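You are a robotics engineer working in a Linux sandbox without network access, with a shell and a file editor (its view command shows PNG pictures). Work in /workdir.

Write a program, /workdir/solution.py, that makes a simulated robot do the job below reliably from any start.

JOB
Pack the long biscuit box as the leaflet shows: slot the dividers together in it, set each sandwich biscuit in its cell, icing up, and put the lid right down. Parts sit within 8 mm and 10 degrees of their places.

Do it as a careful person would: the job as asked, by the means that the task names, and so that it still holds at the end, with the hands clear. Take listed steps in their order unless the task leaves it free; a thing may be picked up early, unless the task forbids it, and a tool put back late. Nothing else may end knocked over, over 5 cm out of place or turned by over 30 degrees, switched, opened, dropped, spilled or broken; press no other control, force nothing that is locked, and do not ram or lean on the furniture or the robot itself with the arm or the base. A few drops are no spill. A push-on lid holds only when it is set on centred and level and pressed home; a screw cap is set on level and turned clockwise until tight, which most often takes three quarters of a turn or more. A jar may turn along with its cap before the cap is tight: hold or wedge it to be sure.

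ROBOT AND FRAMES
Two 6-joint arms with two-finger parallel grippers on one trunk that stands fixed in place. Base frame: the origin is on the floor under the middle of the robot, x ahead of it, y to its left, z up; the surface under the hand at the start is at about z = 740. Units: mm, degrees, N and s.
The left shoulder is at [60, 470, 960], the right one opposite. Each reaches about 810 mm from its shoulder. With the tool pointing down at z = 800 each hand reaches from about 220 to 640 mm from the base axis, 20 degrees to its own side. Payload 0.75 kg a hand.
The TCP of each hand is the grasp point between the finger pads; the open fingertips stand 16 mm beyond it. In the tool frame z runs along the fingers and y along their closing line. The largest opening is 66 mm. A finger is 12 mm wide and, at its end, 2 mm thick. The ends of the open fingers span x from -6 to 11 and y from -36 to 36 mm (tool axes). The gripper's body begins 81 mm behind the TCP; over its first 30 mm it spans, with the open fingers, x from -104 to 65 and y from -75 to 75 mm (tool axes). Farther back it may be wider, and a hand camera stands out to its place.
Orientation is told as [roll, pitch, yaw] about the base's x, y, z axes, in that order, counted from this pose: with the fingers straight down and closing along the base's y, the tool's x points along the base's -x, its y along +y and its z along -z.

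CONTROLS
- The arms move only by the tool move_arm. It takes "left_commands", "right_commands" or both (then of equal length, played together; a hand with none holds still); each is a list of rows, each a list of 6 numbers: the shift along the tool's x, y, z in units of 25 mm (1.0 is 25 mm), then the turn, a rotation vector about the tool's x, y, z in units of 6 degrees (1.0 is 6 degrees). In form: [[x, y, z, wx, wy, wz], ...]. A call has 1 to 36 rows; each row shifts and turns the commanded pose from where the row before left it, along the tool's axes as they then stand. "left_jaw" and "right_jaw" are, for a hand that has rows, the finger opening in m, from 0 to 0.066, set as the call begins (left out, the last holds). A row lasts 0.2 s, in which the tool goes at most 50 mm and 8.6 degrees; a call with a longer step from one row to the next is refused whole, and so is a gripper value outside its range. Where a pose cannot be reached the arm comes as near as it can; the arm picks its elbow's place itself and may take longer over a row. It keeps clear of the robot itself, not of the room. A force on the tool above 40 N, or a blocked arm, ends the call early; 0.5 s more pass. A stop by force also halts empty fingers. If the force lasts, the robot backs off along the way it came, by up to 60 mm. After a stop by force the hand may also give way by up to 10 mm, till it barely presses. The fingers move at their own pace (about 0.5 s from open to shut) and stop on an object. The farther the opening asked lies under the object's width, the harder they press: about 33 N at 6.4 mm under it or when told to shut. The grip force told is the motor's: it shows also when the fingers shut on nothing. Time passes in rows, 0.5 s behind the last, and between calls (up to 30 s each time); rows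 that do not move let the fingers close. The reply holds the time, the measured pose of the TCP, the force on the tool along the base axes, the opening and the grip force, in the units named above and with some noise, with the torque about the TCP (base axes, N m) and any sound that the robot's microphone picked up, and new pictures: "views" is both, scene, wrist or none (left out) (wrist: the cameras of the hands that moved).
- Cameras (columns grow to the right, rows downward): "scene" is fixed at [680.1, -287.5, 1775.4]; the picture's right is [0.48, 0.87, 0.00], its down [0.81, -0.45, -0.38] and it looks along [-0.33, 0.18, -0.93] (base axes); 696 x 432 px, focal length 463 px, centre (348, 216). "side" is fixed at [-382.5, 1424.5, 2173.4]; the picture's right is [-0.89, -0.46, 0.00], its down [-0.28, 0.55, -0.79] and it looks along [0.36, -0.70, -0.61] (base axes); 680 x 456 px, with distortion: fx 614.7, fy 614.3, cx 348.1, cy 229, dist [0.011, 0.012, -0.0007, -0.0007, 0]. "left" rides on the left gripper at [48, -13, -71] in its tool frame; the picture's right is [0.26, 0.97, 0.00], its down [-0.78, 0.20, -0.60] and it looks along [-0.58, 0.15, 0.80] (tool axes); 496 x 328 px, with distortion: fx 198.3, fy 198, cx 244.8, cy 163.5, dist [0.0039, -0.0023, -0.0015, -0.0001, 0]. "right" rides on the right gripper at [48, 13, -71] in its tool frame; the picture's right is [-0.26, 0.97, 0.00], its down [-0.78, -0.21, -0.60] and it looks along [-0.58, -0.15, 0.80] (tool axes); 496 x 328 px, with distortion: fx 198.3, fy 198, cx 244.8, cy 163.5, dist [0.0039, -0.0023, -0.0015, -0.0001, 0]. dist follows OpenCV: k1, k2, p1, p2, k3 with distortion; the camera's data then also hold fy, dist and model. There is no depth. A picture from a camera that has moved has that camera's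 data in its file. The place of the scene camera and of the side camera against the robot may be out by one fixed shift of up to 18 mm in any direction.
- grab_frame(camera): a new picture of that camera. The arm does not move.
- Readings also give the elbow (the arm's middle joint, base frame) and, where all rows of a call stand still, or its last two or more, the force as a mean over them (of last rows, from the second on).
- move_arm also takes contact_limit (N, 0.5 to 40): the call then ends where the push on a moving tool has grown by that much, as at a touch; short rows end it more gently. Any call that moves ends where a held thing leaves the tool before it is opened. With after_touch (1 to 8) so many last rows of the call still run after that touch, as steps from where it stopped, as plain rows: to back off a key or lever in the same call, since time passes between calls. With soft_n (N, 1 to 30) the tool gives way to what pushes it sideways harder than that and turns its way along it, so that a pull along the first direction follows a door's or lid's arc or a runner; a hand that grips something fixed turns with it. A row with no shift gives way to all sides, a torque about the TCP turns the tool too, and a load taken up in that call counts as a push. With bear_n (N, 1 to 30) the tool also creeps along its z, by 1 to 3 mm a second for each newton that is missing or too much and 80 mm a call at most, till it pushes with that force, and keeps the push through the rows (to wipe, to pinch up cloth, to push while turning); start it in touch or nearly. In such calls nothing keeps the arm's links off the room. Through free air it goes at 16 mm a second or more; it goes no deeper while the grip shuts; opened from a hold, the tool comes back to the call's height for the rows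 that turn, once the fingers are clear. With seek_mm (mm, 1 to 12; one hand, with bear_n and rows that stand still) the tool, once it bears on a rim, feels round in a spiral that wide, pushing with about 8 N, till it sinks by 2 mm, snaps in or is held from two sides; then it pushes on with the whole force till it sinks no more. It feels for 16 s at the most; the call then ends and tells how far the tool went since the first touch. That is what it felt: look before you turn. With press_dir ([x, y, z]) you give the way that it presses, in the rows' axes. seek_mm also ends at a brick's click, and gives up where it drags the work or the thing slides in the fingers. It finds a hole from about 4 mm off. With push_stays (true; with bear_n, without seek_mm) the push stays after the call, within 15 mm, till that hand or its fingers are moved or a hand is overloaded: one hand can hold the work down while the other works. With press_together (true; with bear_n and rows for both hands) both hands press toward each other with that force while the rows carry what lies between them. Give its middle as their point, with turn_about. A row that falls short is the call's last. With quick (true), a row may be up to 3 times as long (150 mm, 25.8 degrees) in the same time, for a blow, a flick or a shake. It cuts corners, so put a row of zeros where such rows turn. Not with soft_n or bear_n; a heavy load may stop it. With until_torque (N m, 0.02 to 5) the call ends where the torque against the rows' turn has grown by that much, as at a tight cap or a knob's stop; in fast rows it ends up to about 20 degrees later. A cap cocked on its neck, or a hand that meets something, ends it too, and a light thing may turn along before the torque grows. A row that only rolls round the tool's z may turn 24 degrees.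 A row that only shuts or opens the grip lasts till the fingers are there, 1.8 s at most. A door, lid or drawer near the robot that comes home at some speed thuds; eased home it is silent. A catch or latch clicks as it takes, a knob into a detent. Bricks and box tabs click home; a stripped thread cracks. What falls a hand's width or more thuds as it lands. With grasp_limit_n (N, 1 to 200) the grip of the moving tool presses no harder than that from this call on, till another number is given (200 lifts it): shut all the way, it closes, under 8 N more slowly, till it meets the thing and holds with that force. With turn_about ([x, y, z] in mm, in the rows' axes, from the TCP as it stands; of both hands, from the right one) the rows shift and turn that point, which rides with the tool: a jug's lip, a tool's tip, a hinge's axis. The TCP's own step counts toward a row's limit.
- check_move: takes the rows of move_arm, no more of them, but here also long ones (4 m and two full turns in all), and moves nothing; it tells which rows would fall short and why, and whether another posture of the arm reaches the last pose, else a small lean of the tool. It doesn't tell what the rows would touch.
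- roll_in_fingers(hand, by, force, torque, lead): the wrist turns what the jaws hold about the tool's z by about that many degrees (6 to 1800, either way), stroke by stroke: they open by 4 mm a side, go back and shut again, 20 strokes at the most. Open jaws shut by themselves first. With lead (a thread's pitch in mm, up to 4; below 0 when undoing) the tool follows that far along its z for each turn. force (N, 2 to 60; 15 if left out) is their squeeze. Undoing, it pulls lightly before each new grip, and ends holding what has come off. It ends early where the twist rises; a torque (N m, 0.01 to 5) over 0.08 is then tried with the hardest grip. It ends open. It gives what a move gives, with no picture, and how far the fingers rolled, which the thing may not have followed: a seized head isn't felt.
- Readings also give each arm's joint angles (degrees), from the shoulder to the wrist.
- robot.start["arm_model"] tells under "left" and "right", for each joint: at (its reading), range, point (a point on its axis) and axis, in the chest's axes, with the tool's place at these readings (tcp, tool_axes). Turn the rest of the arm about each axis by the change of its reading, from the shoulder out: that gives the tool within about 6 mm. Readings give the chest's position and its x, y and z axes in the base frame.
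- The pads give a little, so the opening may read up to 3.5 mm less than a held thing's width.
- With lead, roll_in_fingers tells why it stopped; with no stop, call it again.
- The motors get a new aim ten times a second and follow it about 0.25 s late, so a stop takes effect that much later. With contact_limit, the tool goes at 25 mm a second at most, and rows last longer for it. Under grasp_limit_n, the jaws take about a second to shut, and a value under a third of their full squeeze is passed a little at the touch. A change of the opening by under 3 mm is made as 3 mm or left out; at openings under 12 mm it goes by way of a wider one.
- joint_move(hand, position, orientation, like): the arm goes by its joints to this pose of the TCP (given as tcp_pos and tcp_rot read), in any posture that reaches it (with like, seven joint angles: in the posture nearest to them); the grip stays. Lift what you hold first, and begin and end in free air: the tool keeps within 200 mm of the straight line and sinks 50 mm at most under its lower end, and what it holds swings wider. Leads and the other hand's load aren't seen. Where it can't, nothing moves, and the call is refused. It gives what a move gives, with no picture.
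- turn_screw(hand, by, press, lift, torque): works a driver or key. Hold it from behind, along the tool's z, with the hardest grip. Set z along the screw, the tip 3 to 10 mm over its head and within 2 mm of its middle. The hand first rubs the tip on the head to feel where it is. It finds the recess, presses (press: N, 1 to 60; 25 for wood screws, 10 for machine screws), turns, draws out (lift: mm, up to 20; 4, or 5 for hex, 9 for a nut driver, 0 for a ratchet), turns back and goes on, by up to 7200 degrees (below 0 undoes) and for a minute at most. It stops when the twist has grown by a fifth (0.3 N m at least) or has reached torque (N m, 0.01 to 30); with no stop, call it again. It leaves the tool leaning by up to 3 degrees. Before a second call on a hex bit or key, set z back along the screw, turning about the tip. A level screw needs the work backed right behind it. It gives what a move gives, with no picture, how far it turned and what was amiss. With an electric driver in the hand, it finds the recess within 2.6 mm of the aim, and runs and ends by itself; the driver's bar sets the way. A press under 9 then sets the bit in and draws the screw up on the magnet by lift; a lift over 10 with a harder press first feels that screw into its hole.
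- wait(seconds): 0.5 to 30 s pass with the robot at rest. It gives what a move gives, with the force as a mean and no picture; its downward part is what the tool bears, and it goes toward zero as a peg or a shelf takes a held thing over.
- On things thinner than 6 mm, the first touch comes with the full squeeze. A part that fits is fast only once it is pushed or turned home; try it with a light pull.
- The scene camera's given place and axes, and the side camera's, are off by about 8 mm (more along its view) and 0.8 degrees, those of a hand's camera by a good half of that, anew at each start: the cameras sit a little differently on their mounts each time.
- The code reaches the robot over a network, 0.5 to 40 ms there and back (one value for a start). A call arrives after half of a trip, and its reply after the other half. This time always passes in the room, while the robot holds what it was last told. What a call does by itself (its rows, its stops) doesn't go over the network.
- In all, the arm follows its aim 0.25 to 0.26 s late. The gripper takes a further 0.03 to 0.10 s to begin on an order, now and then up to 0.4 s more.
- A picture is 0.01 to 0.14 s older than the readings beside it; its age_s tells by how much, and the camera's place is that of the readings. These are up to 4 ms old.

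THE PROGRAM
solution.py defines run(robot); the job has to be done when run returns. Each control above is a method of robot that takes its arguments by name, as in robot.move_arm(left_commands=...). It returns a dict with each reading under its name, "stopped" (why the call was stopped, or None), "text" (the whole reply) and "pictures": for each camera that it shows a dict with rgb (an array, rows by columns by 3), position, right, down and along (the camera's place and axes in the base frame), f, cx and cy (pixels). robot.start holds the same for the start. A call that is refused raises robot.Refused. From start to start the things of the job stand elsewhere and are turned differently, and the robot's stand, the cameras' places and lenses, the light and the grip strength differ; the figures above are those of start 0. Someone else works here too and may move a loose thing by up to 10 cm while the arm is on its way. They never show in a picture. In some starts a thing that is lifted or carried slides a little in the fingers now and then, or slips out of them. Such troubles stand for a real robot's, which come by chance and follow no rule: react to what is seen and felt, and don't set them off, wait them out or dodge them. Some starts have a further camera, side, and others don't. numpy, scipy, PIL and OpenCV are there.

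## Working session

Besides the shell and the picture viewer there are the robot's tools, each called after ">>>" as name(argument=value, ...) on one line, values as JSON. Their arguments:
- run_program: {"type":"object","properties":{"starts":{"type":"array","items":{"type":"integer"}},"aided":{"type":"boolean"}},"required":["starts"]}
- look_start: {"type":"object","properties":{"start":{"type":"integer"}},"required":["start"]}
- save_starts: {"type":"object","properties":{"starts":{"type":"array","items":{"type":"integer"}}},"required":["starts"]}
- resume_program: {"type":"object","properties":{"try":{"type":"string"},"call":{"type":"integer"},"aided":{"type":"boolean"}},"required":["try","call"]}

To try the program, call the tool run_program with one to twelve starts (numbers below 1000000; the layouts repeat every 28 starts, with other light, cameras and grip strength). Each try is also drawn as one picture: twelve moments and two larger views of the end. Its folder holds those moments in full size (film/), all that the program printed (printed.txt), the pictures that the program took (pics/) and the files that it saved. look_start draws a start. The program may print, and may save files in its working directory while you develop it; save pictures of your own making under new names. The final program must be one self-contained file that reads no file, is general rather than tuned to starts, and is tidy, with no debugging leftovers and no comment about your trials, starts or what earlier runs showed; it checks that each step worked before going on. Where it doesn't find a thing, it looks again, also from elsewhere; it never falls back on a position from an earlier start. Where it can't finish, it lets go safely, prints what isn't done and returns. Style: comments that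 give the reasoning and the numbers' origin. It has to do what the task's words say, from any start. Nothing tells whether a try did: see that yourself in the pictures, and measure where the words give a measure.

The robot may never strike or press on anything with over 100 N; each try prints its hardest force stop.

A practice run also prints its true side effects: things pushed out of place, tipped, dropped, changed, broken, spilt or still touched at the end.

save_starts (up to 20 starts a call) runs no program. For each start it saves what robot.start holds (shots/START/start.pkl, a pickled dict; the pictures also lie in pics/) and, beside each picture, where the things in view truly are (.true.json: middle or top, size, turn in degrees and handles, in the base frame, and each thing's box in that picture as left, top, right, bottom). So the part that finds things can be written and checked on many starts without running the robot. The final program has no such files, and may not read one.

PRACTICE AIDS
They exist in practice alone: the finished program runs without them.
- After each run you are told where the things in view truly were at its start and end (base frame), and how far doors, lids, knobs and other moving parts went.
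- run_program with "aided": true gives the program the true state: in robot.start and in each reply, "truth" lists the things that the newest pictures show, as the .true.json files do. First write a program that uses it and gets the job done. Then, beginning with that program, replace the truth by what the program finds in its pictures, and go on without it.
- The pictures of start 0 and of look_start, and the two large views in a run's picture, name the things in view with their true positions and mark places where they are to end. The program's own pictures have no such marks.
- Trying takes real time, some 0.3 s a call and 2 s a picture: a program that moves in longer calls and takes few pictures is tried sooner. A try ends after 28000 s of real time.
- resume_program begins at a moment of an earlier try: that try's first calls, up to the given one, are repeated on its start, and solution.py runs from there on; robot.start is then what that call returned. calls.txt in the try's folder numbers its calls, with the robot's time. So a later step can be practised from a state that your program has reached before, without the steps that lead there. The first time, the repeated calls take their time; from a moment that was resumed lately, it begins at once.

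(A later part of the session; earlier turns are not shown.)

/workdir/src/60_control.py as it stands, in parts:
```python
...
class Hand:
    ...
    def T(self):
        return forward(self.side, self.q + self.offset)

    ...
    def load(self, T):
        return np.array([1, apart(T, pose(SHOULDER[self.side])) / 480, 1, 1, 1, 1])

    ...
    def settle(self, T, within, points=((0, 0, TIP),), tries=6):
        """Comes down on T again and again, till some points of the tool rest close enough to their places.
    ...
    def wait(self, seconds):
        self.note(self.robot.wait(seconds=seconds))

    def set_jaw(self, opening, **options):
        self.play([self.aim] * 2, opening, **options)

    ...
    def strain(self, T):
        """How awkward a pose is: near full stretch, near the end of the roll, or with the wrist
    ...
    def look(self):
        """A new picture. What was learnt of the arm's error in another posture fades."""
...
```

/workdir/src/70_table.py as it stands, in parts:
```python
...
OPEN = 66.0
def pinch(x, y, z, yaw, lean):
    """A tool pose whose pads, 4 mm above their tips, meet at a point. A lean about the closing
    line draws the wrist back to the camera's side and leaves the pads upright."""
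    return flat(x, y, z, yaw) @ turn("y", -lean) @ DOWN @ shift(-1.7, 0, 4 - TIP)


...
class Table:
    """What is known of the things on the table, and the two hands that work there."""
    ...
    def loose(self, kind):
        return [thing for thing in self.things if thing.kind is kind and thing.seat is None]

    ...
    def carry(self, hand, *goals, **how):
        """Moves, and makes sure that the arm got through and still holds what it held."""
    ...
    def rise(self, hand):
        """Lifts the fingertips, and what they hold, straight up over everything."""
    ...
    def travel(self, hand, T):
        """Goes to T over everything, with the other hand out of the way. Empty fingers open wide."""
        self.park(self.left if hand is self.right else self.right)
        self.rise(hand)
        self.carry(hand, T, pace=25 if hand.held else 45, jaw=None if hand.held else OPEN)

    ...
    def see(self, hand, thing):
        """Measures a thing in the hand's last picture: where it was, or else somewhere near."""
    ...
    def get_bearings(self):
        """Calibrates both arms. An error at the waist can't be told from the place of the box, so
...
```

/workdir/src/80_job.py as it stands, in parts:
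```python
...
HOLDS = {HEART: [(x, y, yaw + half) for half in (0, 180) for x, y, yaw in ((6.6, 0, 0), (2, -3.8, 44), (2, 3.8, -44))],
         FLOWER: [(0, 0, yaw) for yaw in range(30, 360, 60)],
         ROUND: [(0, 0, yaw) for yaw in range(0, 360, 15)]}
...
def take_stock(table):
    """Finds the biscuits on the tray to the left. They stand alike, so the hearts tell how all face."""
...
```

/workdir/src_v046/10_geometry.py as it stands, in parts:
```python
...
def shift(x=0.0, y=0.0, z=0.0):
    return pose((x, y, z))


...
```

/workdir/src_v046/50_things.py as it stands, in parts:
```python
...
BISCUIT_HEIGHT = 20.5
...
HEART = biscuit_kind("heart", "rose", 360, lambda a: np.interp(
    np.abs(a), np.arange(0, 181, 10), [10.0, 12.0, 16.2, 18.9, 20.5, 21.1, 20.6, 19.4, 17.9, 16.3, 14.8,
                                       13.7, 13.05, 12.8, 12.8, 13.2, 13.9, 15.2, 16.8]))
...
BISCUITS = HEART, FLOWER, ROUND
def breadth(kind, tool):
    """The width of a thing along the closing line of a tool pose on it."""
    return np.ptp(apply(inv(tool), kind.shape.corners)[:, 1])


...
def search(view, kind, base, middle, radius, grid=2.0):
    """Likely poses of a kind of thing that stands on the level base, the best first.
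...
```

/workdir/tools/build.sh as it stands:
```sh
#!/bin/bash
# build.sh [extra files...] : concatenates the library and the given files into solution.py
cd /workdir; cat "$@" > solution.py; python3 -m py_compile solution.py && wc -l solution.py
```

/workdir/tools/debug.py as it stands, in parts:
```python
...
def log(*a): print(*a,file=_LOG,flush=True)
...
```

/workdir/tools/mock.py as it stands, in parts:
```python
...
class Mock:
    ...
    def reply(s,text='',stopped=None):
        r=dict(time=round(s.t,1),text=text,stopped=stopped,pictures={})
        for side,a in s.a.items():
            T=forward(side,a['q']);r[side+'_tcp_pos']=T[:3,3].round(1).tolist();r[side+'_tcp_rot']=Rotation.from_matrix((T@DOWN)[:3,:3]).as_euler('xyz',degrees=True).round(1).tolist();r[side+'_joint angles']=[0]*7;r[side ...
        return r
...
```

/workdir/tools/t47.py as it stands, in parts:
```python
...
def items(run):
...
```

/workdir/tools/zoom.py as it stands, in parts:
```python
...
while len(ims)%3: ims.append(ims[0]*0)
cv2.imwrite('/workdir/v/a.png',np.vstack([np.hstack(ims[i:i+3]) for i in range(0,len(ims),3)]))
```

>>> run_program(starts=[92,118,126,121])

```text
start 92: the program ran to its end; ended at 1019 s after 621 calls; force stops 0; side effects: none; picture: runs/055_start92/film.png
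truly, at the start (base frame, mm): long biscuit box middle [372.0, -60.0, 757.0], turned -85.0 degrees; long divider middle [315.0, -402.0, 759.0], turned 93.0 degrees; short divider middle [495.0, -292.0, 759.0], turned 7.0 degrees; short divider middle [501.0, -342.0, 759.0], turned 7.0 degrees; short divider middle [507.0, -392.0, 759.0], turned 7.0 degrees; short divider middle [512.0, -441.0, 759.0], turned 7.0 degrees; heart sandwich biscuit middle [410.0, 176.0, 754.0], turned -76.0 degrees; flower sandwich biscuit middle [313.0, 287.0, 754.0], turned -76.0 degrees; round sandwich biscuit middle [522.0, 273.0, 754.0], turned -76.0 degrees; heart sandwich biscuit middle [377.0, 304.0, 754.0], turned -76.0 degrees; flower sandwich biscuit middle [474.0, 192.0, 754.0], turned -76.0 degrees; flower sandwich biscuit middle [330.0, 223.0, 754.0], turned -76.0 degrees; heart sandwich biscuit middle [441.0, 320.0, 754.0], turned -76.0 degrees; round sandwich biscuit middle [538.0, 209.0, 754.0], turned -76.0 degrees; flower sandwich biscuit middle [394.0, 240.0, 754.0], turned -76.0 degrees; heart sandwich biscuit middle [346.0, 159.0, 754.0], turned -76.0 degrees
truly, at the end (base frame, mm): long biscuit box middle [371.0, -89.0, 757.0], turned -84.0 degrees; long divider middle [371.0, -88.0, 757.0], turned 96.0 degrees; short divider middle [374.0, -114.0, 757.0], turned 6.0 degrees; short divider middle [379.0, -166.0, 757.0], turned 6.0 degrees; short divider middle [368.0, -62.0, 757.0], turned 7.0 degrees; short divider middle [362.0, -11.0, 757.0], turned 1.0 degrees; heart sandwich biscuit middle [339.0, -37.0, 754.0], turned -83.0 degrees; flower sandwich biscuit middle [408.0, -187.0, 754.0], turned -84.0 degrees; round sandwich biscuit middle [346.0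, -91.0, 754.0], turned -84.0 degrees; heart sandwich biscuit middle [386.0, 20.0, 754.0], turned -83.0 degrees; flower sandwich biscuit middle [351.0, -144.0, 754.0], turned -83.0 degrees; flower sandwich biscuit middle [334.0, 13.0, 754.0], turned -85.0 degrees; heart sandwich biscuit middle [399.0, -137.0, 754.0], turned -84.0 degrees; round sandwich biscuit middle [398.0, -83.0, 754.0], turned -83.0 degrees; flower sandwich biscuit middle [390.0, -32.0, 754.0], turned -84.0 degrees; heart sandwich biscuit middle [355.0, -194.0, 754.0], turned -84.0 degrees
Trouble: the left arm has stopped short: stopped in row 1 (left hand): the held thing left the tool; the commanded pose is now the measured one.
The box is packed and its lid is down.

start 118: the program ran to its end; ended at 1003 s after 626 calls; force stops 0; side effects: gb heart6 broken; gb heart9 broken; picture: runs/055_start118/film.png
truly, at the start (base frame, mm): long biscuit box middle [365.0, -124.0, 757.0], turned -101.0 degrees; long divider middle [337.0, -433.0, 759.0], turned -91.0 degrees; short divider middle [468.0, -360.0, 759.0], turned -1.0 degrees; short divider middle [467.0, -410.0, 759.0], turned -1.0 degrees; short divider middle [467.0, -460.0, 759.0], turned -1.0 degrees; short divider middle [466.0, -510.0, 759.0], turned -1.0 degrees; heart sandwich biscuit middle [357.0, 142.0, 754.0], turned -104.0 degrees; flower sandwich biscuit middle [325.0, 286.0, 754.0], turned -104.0 degrees; round sandwich biscuit middle [501.0, 175.0, 754.0], turned -104.0 degrees; heart sandwich biscuit middle [389.0, 271.0, 754.0], turned -104.0 degrees; flower sandwich biscuit middle [421.0, 127.0, 754.0], turned -104.0 degrees; flower sandwich biscuit middle [309.0, 222.0, 754.0], turned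 -104.0 degrees; heart sandwich biscuit middle [453.0, 255.0, 754.0], turned -104.0 degrees; round sandwich biscuit middle [485.0, 111.0, 754.0], turned -104.0 degrees; flower sandwich biscuit middle [373.0, 206.0, 754.0], turned -104.0 degrees; heart sandwich biscuit middle [293.0, 158.0, 754.0], turned -104.0 degrees
truly, at the end (base frame, mm): long biscuit box middle [368.0, -113.0, 757.0], turned -101.0 degrees; long divider middle [367.0, -112.0, 757.0], turned -101.0 degrees; short divider middle [352.0, -188.0, 757.0], turned -13.0 degrees; short divider middle [362.0, -138.0, 757.0], turned -11.0 degrees; short divider middle [372.0, -86.0, 757.0], turned -16.0 degrees; short divider middle [382.0, -35.0, 757.0], turned -11.0 degrees; heart sandwich biscuit middle [350.0, -56.0, 754.0], turned -101.0 degrees; flower sandwich biscuit middle [371.0, -220.0, 754.0], turned -101.0 degrees; round sandwich biscuit middle [393.0, -119.0, 754.0], turned -100.0 degrees; heart sandwich biscuit middle [382.0, -169.0, 754.0], turned -101.0 degrees; flower sandwich biscuit middle [401.0, -66.0, 754.0], turned -101.0 degrees; flower sandwich biscuit middle [331.0, -158.0, 754.0], turned -101.0 degrees; heart sandwich biscuit middle [411.0, -16.0, 754.0], turned -101.0 degrees; round sandwich biscuit middle [342.0, -104.0, 754.0], turned -100.0 degrees; flower sandwich biscuit middle [362.0, -8.0, 754.0], turned -101.0 degrees; heart sandwich biscuit middle [322.0, -208.0, 754.0], turned -102.0 degrees
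Trouble: the round biscuit has slipped out of the fingers.
The box is packed and its lid is down.

start 126: the program ran to its end; ended at 929 s after 573 calls; force stops 0; side effects: none; picture: runs/055_start126/film.png
truly, at the start (base frame, mm): long biscuit box middle [374.0, 8.0, 757.0], turned -84.0 degrees; long divider middle [343.0, -357.0, 759.0], turned -83.0 degrees; short divider middle [463.0, -267.0, 759.0], turned 7.0 degrees; short divider middle [469.0, -317.0, 759.0], turned 7.0 degrees; short divider middle [475.0, -367.0, 759.0], turned 7.0 degrees; short divider middle [481.0, -416.0, 759.0], turned 7.0 degrees; heart sandwich biscuit middle [375.0, 214.0, 754.0], turned -93.0 degrees; flower sandwich biscuit middle [315.0, 349.0, 754.0], turned -93.0 degrees; round sandwich biscuit middle [510.0, 273.0, 754.0], turned -93.0 degrees; heart sandwich biscuit middle [381.0, 345.0, 754.0], turned -93.0 degrees; flower sandwich biscuit middle [440.0, 210.0, 754.0], turned -93.0 degrees; flower sandwich biscuit middle [312.0, 283.0, 754.0], turned -93.0 degrees; heart sandwich biscuit middle [447.0, 342.0, 754.0], turned -93.0 degrees; round sandwich biscuit middle [506.0, 207.0, 754.0], turned -93.0 degrees; flower sandwich biscuit middle [378.0, 279.0, 754.0], turned -93.0 degrees; heart sandwich biscuit middle [309.0, 217.0, 754.0], turned -93.0 degrees
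truly, at the end (base frame, mm): long biscuit box middle [373.0, -26.0, 757.0], turned -81.0 degrees; long divider middle [373.0, -25.0, 757.0], turned -80.0 degrees; short divider middle [387.0, -102.0, 757.0], turned 12.0 degrees; short divider middle [360.0, 52.0, 757.0], turned 3.0 degrees; short divider middle [369.0, 1.0, 757.0], turned 9.0 degrees; short divider middle [378.0, -50.0, 757.0], turned 10.0 degrees; heart sandwich biscuit middle [337.0, 26.0, 754.0], turned -82.0 degrees; flower sandwich biscuit middle [388.0, 33.0, 754.0], turned -81.0 degrees; round sandwich biscuit middle [346.0, -24.0, 754.0], turned -81.0 degrees; heart sandwich biscuit middle [381.0, 85.0, 754.0], turned -79.0 degrees; flower sandwich biscuit middle [354.0, -80.0, 754.0], turned -81.0 degrees; flower sandwich biscuit middle [331.0, 74.0, 754.0], turned -81.0 degrees; heart sandwich biscuit middle [404.0, -74.0, 754.0], turned -73.0 degrees; round sandwich biscuit middle [399.0, -19.0, 754.0], turned -80.0 degrees; flower sandwich biscuit middle [413.0, -118.0, 754.0], turned -80.0 degrees; heart sandwich biscuit middle [363.0, -129.0, 754.0], turned -79.0 degrees
Trouble: the left arm has stopped short: stopped in row 1 (left hand): the held thing left the tool; the commanded pose is now the measured one.
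Trouble: the left arm has stopped short: stopped in row 1 (left hand): the held thing left the tool; the commanded pose is now the measured one.
Trouble: the round biscuit has caught on a wall.
Trouble: the left arm has stopped short: stopped in row 5 (left hand): the held thing left the tool; the commanded pose is now the measured one.
Trouble: the heart doesn't show in the fingers.
Trouble: the heart doesn't show in the fingers.
Trouble: the heart doesn't show in the fingers.
Trouble: the round biscuit isn't where it was.
The box is packed and its lid is down.

start 121: the program ran to its end; ended at 1113 s after 701 calls; force stops 0; side effects: gb heart0 broken; picture: runs/055_start121/film.png
truly, at the start (base frame, mm): long biscuit box middle [473.0, -119.0, 757.0], turned -99.0 degrees; long divider middle [443.0, -420.0, 759.0], turned -104.0 degrees; short divider middle [598.0, -411.0, 759.0], turned -24.0 degrees; short divider middle [578.0, -457.0, 759.0], turned -24.0 degrees; short divider middle [558.0, -503.0, 759.0], turned -24.0 degrees; short divider middle [538.0, -549.0, 759.0], turned -24.0 degrees; heart sandwich biscuit middle [522.0, 114.0, 754.0], turned -82.0 degrees; flower sandwich biscuit middle [438.0, 235.0, 754.0], turned -82.0 degrees; round sandwich biscuit middle [644.0, 197.0, 754.0], turned -82.0 degrees; heart sandwich biscuit middle [504.0, 244.0, 754.0], turned -82.0 degrees; flower sandwich biscuit middle [587.0, 122.0, 754.0], turned -82.0 degrees; flower sandwich biscuit middle [447.0, 170.0, 754.0], turned -82.0 degrees; heart sandwich biscuit middle [569.0, 253.0, 754.0], turned -82.0 degrees; round sandwich biscuit middle [652.0, 131.0, 754.0], turned -82.0 degrees; flower sandwich biscuit middle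 [513.0, 179.0, 754.0], turned -82.0 degrees; heart sandwich biscuit middle [456.0, 105.0, 754.0], turned -82.0 degrees
truly, at the end (base frame, mm): long biscuit box middle [467.0, -133.0, 757.0], turned -97.0 degrees; long divider middle [467.0, -132.0, 757.0], turned -97.0 degrees; short divider middle [457.0, -209.0, 757.0], turned -7.0 degrees; short divider middle [464.0, -157.0, 757.0], turned -8.0 degrees; short divider middle [476.0, -55.0, 757.0], turned -9.0 degrees; short divider middle [470.0, -106.0, 757.0], turned -7.0 degrees; heart sandwich biscuit middle [447.0, -77.0, 754.0], turned -98.0 degrees; flower sandwich biscuit middle [480.0, -238.0, 754.0], turned -97.0 degrees; round sandwich biscuit middle [492.0, -135.0, 754.0], turned -97.0 degrees; heart sandwich biscuit middle [426.0, -230.0, 754.0], turned -97.0 degrees; flower sandwich biscuit middle [502.0, -85.0, 754.0], turned -99.0 degrees; flower sandwich biscuit middle [434.0, -178.0, 754.0], turned -96.0 degrees; heart sandwich biscuit middle [484.0, -187.0, 754.0], turned -97.0 degrees; round sandwich biscuit middle [442.0, -128.0, 754.0], turned -96.0 degrees; flower sandwich biscuit middle [453.0, -25.0, 754.0], turned -97.0 degrees; heart sandwich biscuit middle [502.0, -31.0, 754.0], turned -96.0 degrees
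Trouble: the left arm has stopped short: stopped in row 1 (left hand): the held thing left the tool; the commanded pose is now the measured one.
Trouble: the left arm can't reach [ 490. -165.  819.].
The box is packed and its lid is down.
```

```bash
cd /workdir && for r in 118 121 126 92; do echo == $r; grep -h '^nip\|^shut\|TROUBLE\|STOPPED' runs/055_start$r/log.txt | grep -v "^shut right [12]\." | cut -c1-330; done
```

```text
== 118
shut right 0.7 33.3 (200.0,) [344.0 -527.4 759.4] yaw 89.69 tilt 0.03 -0.00
shut right 0.7 33.2 (200.0,) [456.3 -506.2 761.0] yaw -0.42 tilt 0.04 0.24
shut right 0.7 32.7 (200.0,) [456.5 -456.1 761.3] yaw -0.46 tilt 0.08 -0.06
shut right 0.7 33.0 (200.0,) [456.7 -406.0 760.9] yaw -0.47 tilt 0.10 0.12
shut right 0.7 33.3 (200.0,) [456.8 -356.7 760.7] yaw -0.43 tilt -0.04 0.03
PLAY STOPPED stopped in row 2 (left hand): the held thing left the tool; the commanded pose is now the measured one []
PLAY STOPPED stopped in row 2 (left hand): the held thing left the tool; the commanded pose is now the measured one []
PLAY STOPPED stopped in row 2 (left hand): the held thing left the tool; the commanded pose is now the measured one []
nip l 34.5 True |36.2>36.0/0.1 |33.0!>32.9/0.1 33.1/0.6 33.1/0.7 33.1/0.9 33.1/0.4 |51.5>50.9/0.0 |35.5>35.0/0.0 |32.3!>31.4/0.5 32.2/0.6 32.2/0.4 32.2/0.4 32.2/0.8 |51.5>51.1/0.1 |34.8>35.0/0.2 |31.6!>31.4/1.0 31.4/1.3 31.4/0.9 31.4/1.2 31.4/0.6
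PLAY STOPPED stopped in row 2 (left hand): the held thing left the tool; the commanded pose is now the measured one []
nip l 34.5 True |36.2>36.0/0.1 |33.0!>33.1/1.7 32.9/0.6 32.9/0.9 32.9/1.0 32.9/1.2
PLAY STOPPED stopped in row 2 (left hand): the held thing left the tool; the commanded pose is now the measured one []
nip l 35.8 True |37.5>37.2/0.5 |34.3!>35.0/0.0 34.6/0.3 34.6/1.0 34.6/0.8 34.6/1.2
shut left 0.0 25.3 (2.5,) [506.0 176.0 803.8] yaw -58.44 tilt -0.11 -28.37
TROUBLE the round biscuit has slipped out of the fingers
PLAY STOPPED stopped in row 2 (left hand): the held thing left the tool; the commanded pose is now the measured one []
nip l 35.8 True |37.5>37.7/0.0 |34.3!>33.8/1.6 33.8/0.9 33.8/0.6 33.8/0.4 33.8/1.0
PLAY STOPPED stopped in row 2 (left hand): the held thing left the tool; the commanded pose is now the measured one []
PLAY STOPPED stopped in row 2 (left hand): the held thing left the tool; the commanded pose is now the measured one []
nip l 34.5 True |36.2>36.0/0.5 |33.0!>31.7/2.3 31.4/1.8 31.4/2.2 31.4/2.1 31.4/2.6 |51.5>51.6/0.1 |35.5>35.5/0.1 |32.3!>31.9/0.1 32.2/0.3 32.2/0.3 32.2/1.1 32.2/1.4
nip r 38.0 True |39.7>39.8/0.2 |36.5>36.0/0.6 36.0/0.7 36.0/0.4 36.0/0.8 36.0/1.4
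PLAY STOPPED stopped in row 2 (left hand): the held thing left the tool; the commanded pose is now the measured one []
nip l 34.5 True |36.2>36.0/0.0 |33.0!>32.4/1.7 32.4/1.5 32.4/1.9 32.4/1.1 32.4/1.0
PLAY STOPPED stopped in row 2 (right hand): the held thing left the tool; the commanded pose is now the measured one []
nip r 34.5 True |36.2>36.2/0.0 |33.0!>32.6/1.6 32.6/0.8 32.6/0.7 32.6/0.8 32.6/1.7
PLAY STOPPED stopped in row 2 (left hand): the held thing left the tool; the commanded pose is now the measured one []
PLAY STOPPED stopped in row 2 (left hand): the held thing left the tool; the commanded pose is now the measured one []
nip l 34.5 True |36.2>36.0/0.0 |33.0!>32.6/0.1 32.9/0.1 32.9/0.6 32.9/0.4 32.9/0.8 |51.5>51.8/0.0 |35.5>35.8/0.0 |32.3!>31.9/1.1 31.9/0.8 31.9/0.9 31.9/0.9 31.9/0.5
PLAY STOPPED stopped in row 2 (left hand): the held thing left the tool; the commanded pose is now the measured one []
PLAY STOPPED stopped in row 2 (left hand): the held thing left the tool; the commanded pose is now the measured one []
nip l 34.5 True |36.2>36.0/0.0 |33.0!>31.7/2.2 31.4/1.8 31.4/1.7 31.4/1.7 31.4/1.5 |51.5>51.6/0.1 |35.5>35.8/0.2 |32.3!>33.1/0.7 32.2/1.3 32.2/1.5 32.2/1.6 32.2/1.7
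PLAY STOPPED stopped in row 2 (left hand): the held thing left the tool; the commanded pose is now the measured one []
nip l 36.6 True |38.3>37.9/0.1 |35.1!>34.6/1.1 34.3/1.2 34.3/1.2 34.3/1.2 34.3/0.6
PLAY STOPPED stopped in row 2 (left hand): the held thing left the tool; the commanded pose is now the measured one []
nip l 34.5 True |36.2>36.5/0.0 |33.0!>32.9/1.1 32.6/1.4 32.6/1.4 32.6/1.3 32.6/1.2
PLAY STOPPED stopped in row 2 (right hand): the held thing left the tool; the commanded pose is now the measured one []
nip r 34.5 True |36.2>36.5/0.1 |33.0!>32.9/1.4 32.9/1.4 32.9/1.0 32.9/1.0 32.9/1.2
PLAY STOPPED stopped in row 2 (left hand): the held thing left the tool; the commanded pose is now the measured one []
nip l 34.5 True |36.2>36.0/0.3 |33.0!>32.4/1.4 32.4/1.7 32.4/1.4 32.4/1.4 32.4/1.2
PLAY STOPPED stopped in row 2 (right hand): the held thing left the tool; the commanded pose is now the measured one []
PLAY STOPPED stopped in row 2 (right hand): the held thing left the tool; the commanded pose is now the measured one []
PLAY STOPPED stopped in row 2 (right hand): the held thing left the tool; the commanded pose is now the measured one []
nip r 34.5 True |36.2>36.0/0.1 |33.0!>31.2/2.0 31.2/2.3 31.2/2.4 31.2/2.4 31.2/2.5 |51.5>51.1/0.2 |35.5>35.5/0.7 |32.3!>32.6/6.7 32.4/0.4 32.4/0.6 32.4/0.6 32.4/0.3 |51.5>51.4/0.0 |34.8>34.3/0.0 |31.6!>31.0/1.3 30.7/0.9 30.7/0.9 30.7/0.7 30.7/1.1
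shut right 45.1 22.3 (25.0,) [552.1 -132.4 762.6] yaw 3.12 tilt -0.12 -16.31
== 121
PLAY STOPPED stopped in row 2 (right hand): the held thing left the tool; the commanded pose is now the measured one []
nip r 35.3 True |37.0>37.1/0.2 |33.8!>33.3/0.8 33.3/1.1 33.3/1.2 33.3/1.2 33.3/0.8
PLAY STOPPED stopped in row 2 (left hand): the held thing left the tool; the commanded pose is now the measured one []
nip l 34.5 True |36.2>35.8/0.2 |33.0!>33.0/1.3 33.0/1.3 33.0/1.6 33.0/0.8 33.0/0.7
PLAY STOPPED stopped in row 2 (left hand): the held thing left the tool; the commanded pose is now the measured one []
nip l 36.6 True |38.3>38.1/0.1 |35.1!>34.6/0.9 34.6/1.0 34.6/1.6 34.6/1.1 34.6/1.1
PLAY STOPPED stopped in row 2 (right hand): the held thing left the tool; the commanded pose is now the measured one []
PLAY STOPPED stopped in row 2 (right hand): the held thing left the tool; the commanded pose is now the measured one []
nip r 35.8 True |37.5>37.1/0.7 |34.3!>32.6/1.8 32.6/2.1 32.6/1.9 32.6/2.1 32.6/1.6 |54.0>53.4/0.1 |36.8>36.8/0.2 |33.6!>33.6/0.1 33.9/0.8 33.9/1.2 33.9/0.4 33.9/0.6
PLAY STOPPED stopped in row 2 (left hand): the held thing left the tool; the commanded pose is now the measured one []
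nip l 34.5 True |36.2>36.2/0.0 |33.0!>28.8/3.1 33.0/0.0 33.0/0.7 33.0/1.0 33.0/1.0 |51.5>51.8/0.0 |35.5>35.8/0.1 |32.3>32.3/1.0 32.3/1.0 32.3/0.6 32.3/1.1 32.3/1.1
PLAY STOPPED stopped in row 1 (left hand): the held thing left the tool; the commanded pose is now the measured one []
TROUBLE the left arm has stopped short: stopped in row 1 (left hand): the held thing left the tool; the commanded pose is now the measured one
TROUBLE the left arm can't reach [ 490. -165.  819.]
PLAY STOPPED stopped in row 2 (left hand): the held thing left the tool; the commanded pose is now the measured one []
nip l 34.5 True |36.2>35.8/0.1 |33.0!>32.3/0.5 32.3/1.1 32.3/0.4 32.3/0.8 32.3/0.9
PLAY STOPPED stopped in row 2 (right hand): the held thing left the tool; the commanded pose is now the measured one []
PLAY STOPPED stopped in row 2 (right hand): the held thing left the tool; the commanded pose is now the measured one []
nip r 38.0 True |39.7>39.7/0.1 |36.5!>35.8/0.9 35.8/1.1 35.8/0.6 35.8/0.4 35.8/0.6 |55.0>55.0/0.1 |39.0>39.0/0.0 |35.8!>35.2/1.0 35.2/1.1 35.2/0.9 35.2/0.6 35.2/1.4
PLAY STOPPED stopped in row 2 (left hand): the held thing left the tool; the commanded pose is now the measured one []
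PLAY STOPPED stopped in row 2 (left hand): the held thing left the tool; the commanded pose is now the measured one []
PLAY STOPPED stopped in row 2 (left hand): the held thing left the tool; the commanded pose is now the measured one []
nip l 34.5 True |36.2>35.8/0.2 |33.0!>32.6/0.3 33.0/0.1 32.6/0.2 32.6/0.3 32.6/0.8 |51.5>51.8/0.0 |35.5>35.8/0.1 |32.3!>32.0/0.7 32.0/0.3 32.0/0.2 32.0/0.3 32.0/1.4 |51.5>51.2/0.1 |34.8>35.2/0.1 |31.6!>31.4/1.3 31.4/1.5 31.4/1.1 31.4/0.9 31.4/1.1
PLAY STOPPED stopped in row 2 (right hand): the held thing left the tool; the commanded pose is now the measured one []
nip r 34.5 True |36.2>36.2/0.0 |33.0!>32.6/1.1 32.6/1.2 32.6/0.7 32.6/0.9 32.6/1.3
PLAY STOPPED stopped in row 2 (left hand): the held thing left the tool; the commanded pose is now the measured one []
PLAY STOPPED stopped in row 2 (left hand): the held thing left the tool; the commanded pose is now the measured one []
nip l 34.5 True |36.2>36.2/0.0 |33.0!>32.6/1.0 32.6/0.3 32.6/0.6 32.6/0.8 32.6/0.6 |51.5>51.8/0.1 |35.5>35.8/0.1 |32.3!>32.0/1.4 32.0/1.4 32.0/1.1 32.0/0.9 32.0/1.1
PLAY STOPPED stopped in row 2 (left hand): the held thing left the tool; the commanded pose is now the measured one []
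PLAY STOPPED stopped in row 2 (left hand): the held thing left the tool; the commanded pose is now the measured one []
PLAY STOPPED stopped in row 2 (left hand): the held thing left the tool; the commanded pose is now the measured one []
nip l 34.5 True |36.2>35.8/0.0 |33.0!>33.0/0.3 33.0/0.1 33.0/0.3 33.0/0.4 33.0/0.7 |51.5>51.2/0.1 |35.5>35.2/0.1 |32.3>32.3/0.9 32.3/0.5 32.3/0.7 32.3/0.2 32.3/0.8 |51.5>51.5/0.1 |34.8>34.6/1.0 |31.6!>32.6/0.0 32.0/0.2 31.7/0.6 31.7/0.8 31.7/0.5 |51.5>51.8/0.0 |34.1>33.9/0.1 |30.9!>30.4/1.8 30.4/1.4 30.4/1.1 30.4/1.0 30.4/0.8
PLAY STOPPED stopped in row 2 (left hand): the held thing left the tool; the commanded pose is now the measured one []
nip l 36.6 True |38.3>38.4/0.0 |35.1!>34.6/0.9 34.6/1.0 34.6/1.4 34.6/1.5 34.6/1.0
PLAY STOPPED stopped in row 2 (right hand): the held thing left the tool; the commanded pose is now the measured one []
nip r 35.8 True |37.5>37.8/0.0 |34.3!>34.6/0.5 34.6/0.5 34.6/0.3 34.6/0.8 34.6/1.0 |54.0>53.4/0.0 |36.8>36.5/0.0 |33.6>33.9/1.0 33.9/0.8 33.9/0.8 33.9/0.8 33.9/0.8
PLAY STOPPED stopped in row 2 (left hand): the held thing left the tool; the commanded pose is now the measured one []
nip l 34.5 True |36.2>35.8/0.0 |33.0!>33.0/0.4 33.3/0.5 33.3/0.9 33.3/0.4 33.3/0.5 |51.5>51.2/0.1 |35.5>35.2/0.1 |32.3>32.6/1.0 32.6/0.6 32.6/0.5 32.6/1.1 32.6/0.6
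PLAY STOPPED stopped in row 2 (right hand): the held thing left the tool; the commanded pose is now the measured one []
nip r 34.5 True |36.2>36.2/0.1 |33.0!>33.0/1.3 32.6/0.9 32.6/1.5 32.6/1.5 32.6/1.5
PLAY STOPPED stopped in row 2 (left hand): the held thing left the tool; the commanded pose is now the measured one []
PLAY STOPPED stopped in row 2 (left hand): the held thing left the tool; the commanded pose is now the measured one []
nip l 34.5 True |36.2>36.2/0.0 |33.0!>33.0/0.0 33.3/0.4 33.3/0.1 33.3/0.0 33.3/0.7 |51.5>51.2/0.1 |35.5>35.2/0.1 |32.3!>31.7/1.3 31.4/0.8 31.4/1.3 31.4/1.1 31.4/1.1
PLAY STOPPED stopped in row 2 (right hand): the held thing left the tool; the commanded pose is now the measured one []
PLAY STOPPED stopped in row 2 (right hand): the held thing left the tool; the commanded pose is now the measured one []
nip r 34.5 True |36.2>35.8/0.1 |33.0!>32.0/1.2 32.0/0.6 32.0/0.4 32.0/0.7 32.0/0.6 |51.5>51.2/0.0 |35.5>35.2/0.0 |32.3!>31.4/1.5 31.4/1.0 31.4/1.4 31.4/1.3 31.4/1.6
shut right 45.1 23.0 (25.0,) [644.3 -109.5 766.3] yaw 0.63 tilt 0.15 -40.05
== 126
shut right 0.8 32.7 (200.0,) [358.3 -448.7 760.5] yaw 95.67 tilt -0.17 0.09
shut right 0.8 32.7 (200.0,) [466.8 -414.0 761.2] yaw 6.40 tilt 0.13 -0.12
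shut right 0.8 32.8 (200.0,) [447.2 -266.3 761.1] yaw 6.19 tilt 0.04 -0.15
PLAY STOPPED stopped in row 2 (left hand): the held thing left the tool; the commanded pose is now the measured one []
nip l 35.3 True |37.0>37.0/0.0 |33.8!>33.4/1.2 33.4/1.3 33.4/1.8 33.4/1.5 33.4/1.3
nip l 34.5 True |36.2>36.1/0.1 |33.0>33.6/2.7 32.9/1.2 32.9/1.4 32.9/0.8 32.9/1.3
PLAY STOPPED stopped in row 1 (left hand): the held thing left the tool; the commanded pose is now the measured one []
TROUBLE the left arm has stopped short: stopped in row 1 (left hand): the held thing left the tool; the commanded pose is now the measured one
nip l 35.8 True |37.5>37.8/0.0 |34.3>34.4/1.6 34.4/1.3 34.4/1.5 34.4/1.7 34.4/1.6
PLAY STOPPED stopped in row 1 (left hand): the held thing left the tool; the commanded pose is now the measured one []
TROUBLE the left arm has stopped short: stopped in row 1 (left hand): the held thing left the tool; the commanded pose is now the measured one
TROUBLE the round biscuit has caught on a wall
PLAY STOPPED stopped in row 2 (left hand): the held thing left the tool; the commanded pose is now the measured one []
nip l 35.8 True |37.5>37.0/0.0 |34.3!>33.8/2.4 33.6/1.9 33.6/1.7 33.6/2.1 33.6/2.3
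nip l 34.5 True |36.2>36.6/0.0 |33.0>33.1/2.5 33.1/1.6 33.1/1.4 33.1/1.7 33.1/1.6
PLAY STOPPED stopped in row 5 (left hand): the held thing left the tool; the commanded pose is now the measured one []
TROUBLE the left arm has stopped short: stopped in row 5 (left hand): the held thing left the tool; the commanded pose is now the measured one
TROUBLE the heart doesn't show in the fingers
PLAY STOPPED stopped in row 2 (left hand): the held thing left the tool; the commanded pose is now the measured one []
nip l 34.5 True |36.2>36.0/0.1 |33.0!>26.8/11.8 33.1/0.9 33.1/1.2 33.1/1.4 33.1/1.2
TROUBLE the heart doesn't show in the fingers
TROUBLE the heart doesn't show in the fingers
PLAY STOPPED stopped in row 2 (left hand): the held thing left the tool; the commanded pose is now the measured one []
nip l 34.5 True |36.2>36.1/0.0 |33.0!>32.9/0.0 33.1/0.9 33.1/0.9 33.1/0.6 33.1/0.5
PLAY STOPPED stopped in row 2 (left hand): the held thing left the tool; the commanded pose is now the measured one []
nip l 34.5 True |36.2>36.3/0.0 |33.0!>32.9/1.5 32.9/2.0 32.9/1.6 32.9/1.4 32.9/1.9
nip l 34.5 True |36.2>35.9/0.0 |33.0>33.4/1.4 33.4/1.4 33.4/1.8 33.4/1.2 33.4/1.4
PLAY STOPPED stopped in row 2 (left hand): the held thing left the tool; the commanded pose is now the measured one []
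nip l 34.5 True |36.2>36.0/0.0 |33.0!>32.9/0.0 33.1/0.6 33.1/1.1 33.1/1.0 33.1/0.3
TROUBLE the round biscuit isn't where it was
PLAY STOPPED stopped in row 2 (left hand): the held thing left the tool; the commanded pose is now the measured one []
PLAY STOPPED stopped in row 2 (left hand): the held thing left the tool; the commanded pose is now the measured one []
nip l 35.8 True |37.5>37.2/0.3 |34.3!>34.5/0.4 34.5/0.9 34.5/0.1 34.5/0.7 34.5/0.6 |54.0>53.5/0.0 |36.8>36.4/0.0 |33.6!>32.9/1.5 32.9/1.9 32.9/1.1 32.9/1.6 32.9/1.7
shut right 0.8 33.2 () [360.4 35.3 767.9] yaw 6.56 tilt 0.29 -15.20
PLAY STOPPED stopped in row 2 (left hand): the held thing left the tool; the commanded pose is now the measured one []
nip l 34.5 True |36.2>36.1/0.1 |33.0!>32.7/1.7 32.7/1.7 32.7/2.2 32.7/1.5 32.7/1.8
PLAY STOPPED stopped in row 2 (left hand): the held thing left the tool; the commanded pose is now the measured one []
nip l 34.5 True |36.2>35.9/0.5 |33.0!>33.9/0.0 33.0/1.7 33.0/2.1 33.0/1.4 33.0/2.5
shut right 45.0 21.7 (25.0,) [536.4 -7.9 767.1] yaw 4.39 tilt 0.43 -36.51
== 92
shut right 0.8 32.7 (200.0,) [314.8 -497.9 760.5] yaw 92.24 tilt -0.11 0.03
shut right 0.8 32.6 (200.0,) [493.5 -445.1 761.4] yaw 5.75 tilt 0.17 -10.14
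shut right 0.8 33.4 (200.0,) [486.9 -395.8 761.3] yaw 5.83 tilt 0.00 0.00
shut right 0.8 32.9 (200.0,) [477.7 -295.9 762.8] yaw 6.14 tilt -0.09 -0.33
shut right 0.8 33.1 (200.0,) [480.9 -346.1 761.1] yaw 5.83 tilt -0.11 0.01
PLAY STOPPED stopped in row 2 (left hand): the held thing left the tool; the commanded pose is now the measured one []
PLAY STOPPED stopped in row 2 (left hand): the held thing left the tool; the commanded pose is now the measured one []
nip l 35.3 True |37.0>37.0/0.1 |33.8!>34.0/0.1 34.2/0.0 34.2/0.2 34.2/0.0 34.2/0.4 |52.3>52.2/0.0 |36.3>36.3/0.0 |33.1!>32.7/1.1 32.5/1.1 32.5/0.6 32.5/1.2 32.5/0.8
nip l 34.5 True |36.2>36.5/0.0 |33.0>33.1/1.5 32.9/0.6 32.9/1.4 32.9/1.6 32.9/1.2
PLAY STOPPED stopped in row 1 (left hand): the held thing left the tool; the commanded pose is now the measured one []
TROUBLE the left arm has stopped short: stopped in row 1 (left hand): the held thing left the tool; the commanded pose is now the measured one
PLAY STOPPED stopped in row 2 (left hand): the held thing left the tool; the commanded pose is now the measured one []
nip l 35.8 True |37.5>37.2/0.2 |34.3!>34.4/0.8 34.4/1.1 34.4/0.8 34.4/1.1 34.4/0.5
shut right 0.8 33.3 () [359.7 -30.5 766.1] yaw 4.54 tilt 0.08 -0.14
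PLAY STOPPED stopped in row 2 (left hand): the held thing left the tool; the commanded pose is now the measured one []
PLAY STOPPED stopped in row 2 (left hand): the held thing left the tool; the commanded pose is now the measured one []
nip l 34.5 True |36.2>36.1/0.1 |33.0!>33.2/0.5 33.2/0.1 33.2/0.1 33.2/0.2 33.2/0.1 |51.5>51.1/0.0 |35.5>35.1/0.1 |32.3!>31.5/1.6 31.5/1.2 31.5/0.9 31.5/1.1 31.5/0.9
PLAY STOPPED stopped in row 2 (right hand): the held thing left the tool; the commanded pose is now the measured one []
PLAY STOPPED stopped in row 2 (right hand): the held thing left the tool; the commanded pose is now the measured one []
PLAY STOPPED stopped in row 2 (right hand): the held thing left the tool; the commanded pose is now the measured one []
nip r 38.0 True |39.7>39.7/0.0 |36.5!>36.3/0.2 36.5/0.5 36.5/0.3 36.5/0.5 36.5/0.2 |55.0>55.5/0.1 |39.0>39.3/0.0 |35.8!>35.5/0.3 35.5/0.6 35.5/0.4 35.5/0.5 35.5/0.5 |55.0>54.5/0.0 |38.3>38.6/0.2 |35.1!>34.8/0.6 34.8/0.8 34.8/1.0 34.8/0.4 34.8/0.6
PLAY STOPPED stopped in row 2 (left hand): the held thing left the tool; the commanded pose is now the measured one []
nip l 34.5 True |36.2>36.7/0.0 |33.0!>33.6/0.1 33.2/1.0 33.2/1.0 33.2/1.2 33.2/0.8
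PLAY STOPPED stopped in row 2 (right hand): the held thing left the tool; the commanded pose is now the measured one []
nip r 34.5 True |36.2>35.7/0.0 |33.0!>31.9/1.0 32.1/1.7 31.9/1.3 31.9/1.5 31.9/1.9
PLAY STOPPED stopped in row 2 (left hand): the held thing left the tool; the commanded pose is now the measured one []
nip l 34.5 True |36.2>35.9/0.1 |33.0!>32.7/0.1 32.9/1.0 32.9/0.8 32.9/0.5 33.1/1.3
PLAY STOPPED stopped in row 2 (left hand): the held thing left the tool; the commanded pose is now the measured one []
nip l 34.5 True |36.2>35.9/0.1 |33.0!>32.7/0.0 32.9/1.0 32.9/0.8 32.9/0.9 32.9/0.7
PLAY STOPPED stopped in row 2 (left hand): the held thing left the tool; the commanded pose is now the measured one []
nip l 35.8 True |37.5>37.0/0.5 |34.3!>33.1/1.6 33.1/1.6 33.1/1.5 33.1/1.9 33.1/1.4
PLAY STOPPED stopped in row 2 (left hand): the held thing left the tool; the commanded pose is now the measured one []
nip l 34.5 True |36.2>36.3/0.1 |33.0!>32.7/0.8 32.7/1.4 32.7/2.0 32.7/1.4 32.7/1.4
PLAY STOPPED stopped in row 2 (left hand): the held thing left the tool; the commanded pose is now the measured one []
nip l 35.3 True |37.0>36.7/0.0 |33.8!>33.1/1.2 32.9/1.2 32.9/1.6 32.9/1.5 32.9/1.2
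PLAY STOPPED stopped in row 2 (right hand): the held thing left the tool; the commanded pose is now the measured one []
PLAY STOPPED stopped in row 2 (right hand): the held thing left the tool; the commanded pose is now the measured one []
nip r 34.5 True |36.2>35.9/0.0 |33.0!>32.9/1.5 32.9/0.3 32.9/0.9 32.9/0.3 32.9/0.5 |51.5>51.9/0.0 |35.5>35.7/0.0 |32.3!>31.9/0.7 31.9/0.9 31.9/1.5 31.9/0.4 31.9/0.6
shut right 45.2 23.4 (25.0,) [519.0 -40.9 765.9] yaw -4.73 tilt 0.12 -24.41
```

```bash
cd /workdir && cp -r src src_nip && cp src_v046/*.py src/ && tools/build.sh src/*.py && cat > tools/t50.py <<'EOF'
import glob,re,sys,numpy as np
rows=[]
for f in sorted(glob.glob('/workdir/runs/0[34]*/log.txt')):
    L=open(f).read().split('\n')
    for i,l in enumerate(L):
        m=re.match(r'shut (\w+) ([\d.]+) ([\d.]+) \(([\d.]+),\) \[(.*?)\] yaw (\S+) tilt (\S+) (\S+)',l)
        if m and float(m[4])<8:
            k=next((re.search(r'-> (\w+)',x) for x in L[i::-1] if '-> ' in x),None)
            ky=next((re.search(r'-> .*\[(.*?)\] yaw (\S+)',x) for x in L[i::-1] if '-> ' in x),None)
            rows.append((f.split('/')[-2],m[1][0],k[1],float(m[2]),float(m[3]),float(m[4]),float(m[8]),(float(m[6])-float(ky[2]))%180,float(m[5].split()[2])-float(ky[1].split()[2])))
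import pickle;pickle.dump(rows,open('/tmp/rows.pkl','wb'))
print(len(rows),sorted({r[0][:3] for r in rows}))
import matplotlib;matplotlib.use('Agg');import matplotlib.pyplot as P
f,a=P.subplots(2,3,figsize=(15,9))
for j,k in enumerate(('heart','flower','round')):
    R=[r for r in rows if r[2]==k]
    a[0,j].scatter([r[3]+np.random.randn()*.05 for r in R],[r[4]+np.random.randn()*.03 for r in R],c=[r[7] for r in R],s=12,cmap='hsv');a[0,j].set_title(k);a[0,j].grid()
    a[1,j].scatter([r[6]+np.random.randn() for r in R],[r[3]+r[4]/.65 for r in R],c=[r[7] for r in R],s=12,cmap='hsv');a[1,j].grid()
P.tight_layout();P.savefig('/workdir/v/a.png',dpi=80)
EOF
python3 tools/t50.py
```

```text
1583 solution.py
343 ['042', '044', '046']Traceback (most recent call last):
  File "/workdir/tools/t50.py", line 13, in <module>
    import matplotlib;matplotlib.use('Agg');import matplotlib.pyplot as P
    ^^^^^^^^^^^^^^^^^
ModuleNotFoundError: No module named 'matplotlib'
```

```bash
cd /workdir && ls runs | tr '\n' ' ' | cut -c1-2500; python3 - <<'EOF'
import pickle,numpy as np
R=pickle.load(open('/tmp/rows.pkl','rb'))
for k in ('heart','flower','round'):
    r=[x for x in R if x[2]==k]
    print(k,len(r))
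    groups={}
    for x in r:
        g=int(round(x[7]/45))%4 if k=='heart' else 0
        groups.setdefault(g,[]).append(x)
    for g,v in groups.items():
        e=np.array([x[3]+x[4]/.65 for x in v]);o=np.array([x[3] for x in v]);s=np.array([x[4] for x in v])
        print('  g',g,len(v),'free width pct',np.percentile(e,[0,2,10,25,50,75,90,100]).round(1),'open',np.percentile(o,[0,10,50,90,100]),'sq',np.percentile(s,[0,10,50,90,100]))
EOF
```

```text
002_start1 004_start0 005_start0 006_start0 007_start0 008_start0 008_start12 008_start3 009_start0 009_start12 010_start0 011_start0 011_start3 012_start0 013_start0 014_start1 014_start19 014_start26 014_start9 015_start1 015_start19 015_start9 016_start0 017_start0 018_start0 018_start1 019_start0 019_start1 020_start0 021_start0 022_start16 022_start20 022_start7 023_start20 024_start28 024_start29 024_start33 024_start37 024_start45 024_start47 025_start28 026_start28 027_start28 027_start29 027_start33 027_start37 027_start45 027_start47 028_start58 028_start60 028_start61 028_start67 028_start69 028_start70 028_start71 028_start73 028_start74 028_start77 028_start78 028_start80 029_start100 029_start104 029_start107 029_start109 029_start110 029_start111 029_start87 029_start90 029_start91 029_start92 029_start94 029_start96 030_start113 030_start115 030_start92 030_start94 031_start115 032_start115 033_start115 034_start115 034_start92 034_start94 035_start115 035_start92 036_start92 037_start92 038_start92 039_start92 040_start92 041_start90 041_start92 042_start116 042_start117 042_start118 042_start119 042_start120 042_start121 042_start122 042_start123 042_start124 042_start125 042_start126 042_start127 043_start127 044_start119 044_start121 044_start123 044_start124 044_start126 044_start127 045_start118 046_start117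 046_start118 046_start121 046_start122 046_start124 046_start126 047_start90 048_start90 049_start90 050_start92 051_start92 052_start92 053_start92 054_start118 054_start92 055_start118 055_start121 055_start126 055_start92 mock0 mock1 mock14 mock17 mock18 mock19 mock22 mock3 mock5 mock9 
heart 133
  g 3 81 free width pct [31.2 31.9 33.5 34.8 35.3 36.1 36.7 43.5] open [ 0.  28.8 30.2 32.5 33.1] sq [ 0.9  1.6  3.1  4.7 20.8]
  g 0 19 free width pct [32.5 34.  36.8 37.  37.7 38.2 39.2 45.5] open [29.6  31.54 33.3  34.02 34.8 ] sq [ 1.9   1.9   2.8   4.68 10.  ]
  g 1 33 free width pct [32.3 32.4 34.7 35.2 35.4 35.8 36.4 37.2] open [28.8 28.9 31.5 32.4 33.7] sq [1.1  1.82 2.3  4.58 4.9 ]
flower 135
  g 0 135 free width pct [30.2 33.8 34.5 34.9 35.4 35.8 36.5 42.5] open [ 0.   28.84 30.7  32.26 33.  ] sq [ 1.1   1.6   3.1   4.56 19.6 ]
round 75
  g 0 75 free width pct [34.7 35.2 35.6 36.1 36.7 37.4 38.1 41.5] open [30.  30.3 31.7 33.9 34.6] sq [1.  1.6 3.1 4.7 6.5]
```

```bash
cd /workdir && python3 - <<'EOF'
import pickle,numpy as np
R=pickle.load(open('/tmp/rows.pkl','rb'))
for i,x in enumerate(R):
    e=x[3]+x[4]/.65
    nom={'heart':37.7 if int(round(x[7]/45))%4==0 else 35.3,'flower':35.4,'round':36.7}[x[2]]
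    if e<nom-1.6 or x[4]>5.5: print(i,x[0],x[1],x[2],x[3],x[4],'lim',x[5],'lean',x[6],'yaw',round(x[7]),'z',round(x[8],1),'dent',round(nom-e,1),'| prev',R[i-1][1:5])
EOF
grep -c . runs/042_start118/calls.txt; head -c 600 runs/042_start118/calls.txt
```

```text
1 042_start116 l flower 29.3 1.7 lim 2.5 lean -20.92 yaw 150 z 11.8 dent 3.5 | prev ('l', 'heart', 33.1, 1.7)
44 042_start118 l heart 26.6 3.0 lim 2.5 lean 0.08 yaw 136 z 11.3 dent 4.1 | prev ('r', 'flower', 28.6, 4.3)
45 042_start118 r heart 28.8 2.0 lim 2.5 lean 0.03 yaw 136 z 9.9 dent 3.4 | prev ('l', 'heart', 26.6, 3.0)
48 042_start119 l round 30.1 5.6 lim 2.5 lean -13.79 yaw 135 z 11.0 dent -2.0 | prev ('l', 'flower', 28.8, 4.6)
63 042_start120 l heart 0.0 20.8 lim 2.5 lean -27.91 yaw 136 z 11.5 dent 3.3 | prev ('l', 'round', 31.7, 3.7)
89 042_start121 l heart 32.3 0.9 lim 2.5 lean 0.27 yaw 136 z 11.0 dent 1.6 | prev ('r', 'flower', 30.4, 3.1)
102 042_start122 r flower 30.8 7.6 lim 2.5 lean -0.09 yaw 30 z 12.4 dent -7.1 | prev ('l', 'flower', 30.8, 3.1)
104 042_start122 r heart 30.6 1.2 lim 2.5 lean 0.25 yaw 136 z 9.6 dent 2.9 | prev ('l', 'heart', 31.3, 2.8)
148 042_start125 r flower 27.8 3.7 lim 2.5 lean 0.05 yaw 30 z 11.2 dent 1.9 | prev ('l', 'flower', 28.8, 4.0)
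150 042_start126 l heart 29.7 1.7 lim 2.5 lean -0.16 yaw 44 z 12.3 dent 3.0 | prev ('r', 'heart', 28.8, 4.0)
163 042_start127 r flower 0.0 19.6 lim 2.5 lean -0.37 yaw 150 z 11.9 dent 5.2 | prev ('r', 'flower', 32.2, 1.6)
184 044_start121 r heart 30.1 10.0 lim 2.5 lean -0.01 yaw 180 z 10.7 dent -7.8 | prev ('l', 'heart', 32.6, 1.6)
200 044_start123 l heart 27.8 3.7 lim 2.5 lean -13.76 yaw 136 z 11.0 dent 1.8 | prev ('r', 'round', 31.1, 3.9)
201 044_start123 r heart 29.6 1.9 lim 2.5 lean -6.98 yaw 180 z 11.3 dent 5.2 | prev ('l', 'heart', 27.8, 3.7)
223 044_start124 r round 31.5 6.5 lim 2.5 lean -0.12 yaw 45 z 11.2 dent -4.8 | prev ('l', 'round', 34.1, 2.2)
235 044_start126 l round 31.5 2.1 lim 2.5 lean 0.18 yaw 135 z 11.3 dent 2.0 | prev ('l', 'heart', 30.8, 3.6)
239 044_start126 r heart 28.9 2.4 lim 2.5 lean 0.27 yaw 136 z 10.3 dent 2.7 | prev ('l', 'heart', 33.1, 1.1)
253 044_start127 l heart 30.0 1.6 lim 2.5 lean -7.09 yaw 44 z 10.6 dent 2.8 | prev ('r', 'flower', 32.4, 2.0)
301 046_start121 l heart 28.8 2.7 lim 2.5 lean 0.04 yaw 136 z 12.3 dent 2.3 | prev ('r', 'flower', 31.4, 1.8)
302 046_start121 r heart 30.7 1.8 lim 2.5 lean 0.07 yaw 136 z 10.1 dent 1.8 | prev ('l', 'heart', 28.8, 2.7)
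336 046_start126 l heart 29.5 1.6 lim 2.5 lean -13.85 yaw 136 z 12.4 dent 3.3 | prev ('l', 'round', 34.4, 1.7)
342 046_start126 l heart 29.8 8.9 lim 2.5 lean -14.08 yaw 136 z 12.1 dent -8.2 | prev ('l', 'flower', 30.0, 4.6)
484
1 1.7 s joint_move
2 3.4 s joint_move
3 6.0 s move_arm
4 6.7 s move_arm
5 9.0 s move_arm
6 9.7 s move_arm
7 11.8 s move_arm
8 12.5 s move_arm
9 16.1 s move_arm
10 16.9 s move_arm
11 19.5 s move_arm
12 22.9 s move_arm
13 23.6 s move_arm
14 26.3 s move_arm
15 27.0 s move_arm
16 28.4 s move_arm
17 29.2 s move_arm
18 30.8 s move_arm
19 31.6 s move_arm
20 35.6 s move_arm
21 37.3 s move_arm
22 38.1 s move_arm
23 43.6 s move_arm
24 44.3 s move_arm
25 46.1 s move_arm
26 48.1 s move_arm
27 50.2 s move_arm
28 51.3 s move_arm
29 52.9 s wait
30 55.0 s move_arm
31 58.5 s move_arm
32 59.2 s move_arm
33 61.6
```

```bash
cd /workdir && cat > tools/x_grip.py <<'EOF'

def run(robot):
    out=open('grips.txt','w')
    table=Table(robot);table.get_bearings();take_stock(table);hand=table.left
    things=sorted([t for k in BISCUITS for t in table.loose(k)],key=lambda t:(t.kind.name,t.T[0,3]))
    TY={'s':[(6.6,0,0),(6.6,0,180)],'d':[(2,-3.8,44),(2,3.8,-44),(2,-3.8,224),(2,3.8,136)],'l':[(0,0,90),(0,0,270)]}
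    n=int(table.box.T[0,3]*10)
    for i,b in enumerate(things):
        try:
            n+=1;ty='sd'[n%2] if b.kind is HEART else b.kind.name[0]
            if b.kind is not HEART and i%2: continue
            H=TY.get(ty,HOLDS[b.kind])
            c,(x,y,yaw,lean)=min((max(hand.strain(shift(z=z)@b.T@pinch(x,y,16,yaw,l)) for z in (0,48))+l**2/400,(x,y,yaw,l)) for (x,y,yaw) in H for l in range(0,50,7))
            G=pinch(x,y,BISCUIT_HEIGHT-4,yaw,lean);w=breadth(b.kind,G);s=[]
            for k in range(14):
                if k%2==0:
                    table.carry(hand,shift(z=28)@b.T@G,pace=8,jaw=OPEN) if s else table.travel(hand,shift(z=32)@b.T@G)
                    hand.look();table.see(hand,b);T=b.T@G
                    table.carry(hand,T,pace=4,touching=True,jaw=w+17);hand.settle(T,1.5,tries=2)
                hand.set_jaw(0,grasp_limit_n=2.5);o0=hand.opening;st=bool(hand.reply['stopped']);hand.wait(2.0);q=[hand.squeeze]
                for _ in range(3): hand.wait(.5);q.append(hand.squeeze)
                s.append([o0,st,hand.opening,round(float(np.mean(q)),1)])
                hand.set_jaw(w+17)
            print(repr((ty,b.T[:2,3].round().tolist(),round(float(w),1),lean,s)).replace('np.float64',''),file=out,flush=True);table.rise(hand)
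        except Trouble as t: print(t)
EOF
cat > tools/gr.py <<'EOF'
import sys,glob
for f in sorted(glob.glob(f'/workdir/runs/{sys.argv[1]}*/grips.txt')):
    print(f)
    for l in sorted(open(f)):
        n,p,w,lean,s=eval(l);print(n,p,w,lean,' '.join(f"{a[2]+a[3]/.65-w:+.1f}{'!' if a[1] else ' '}({a[3]:.0f})" for a in s))
EOF
tools/build.sh src/*.py tools/x_grip.py
```

```text
1608 solution.py
```

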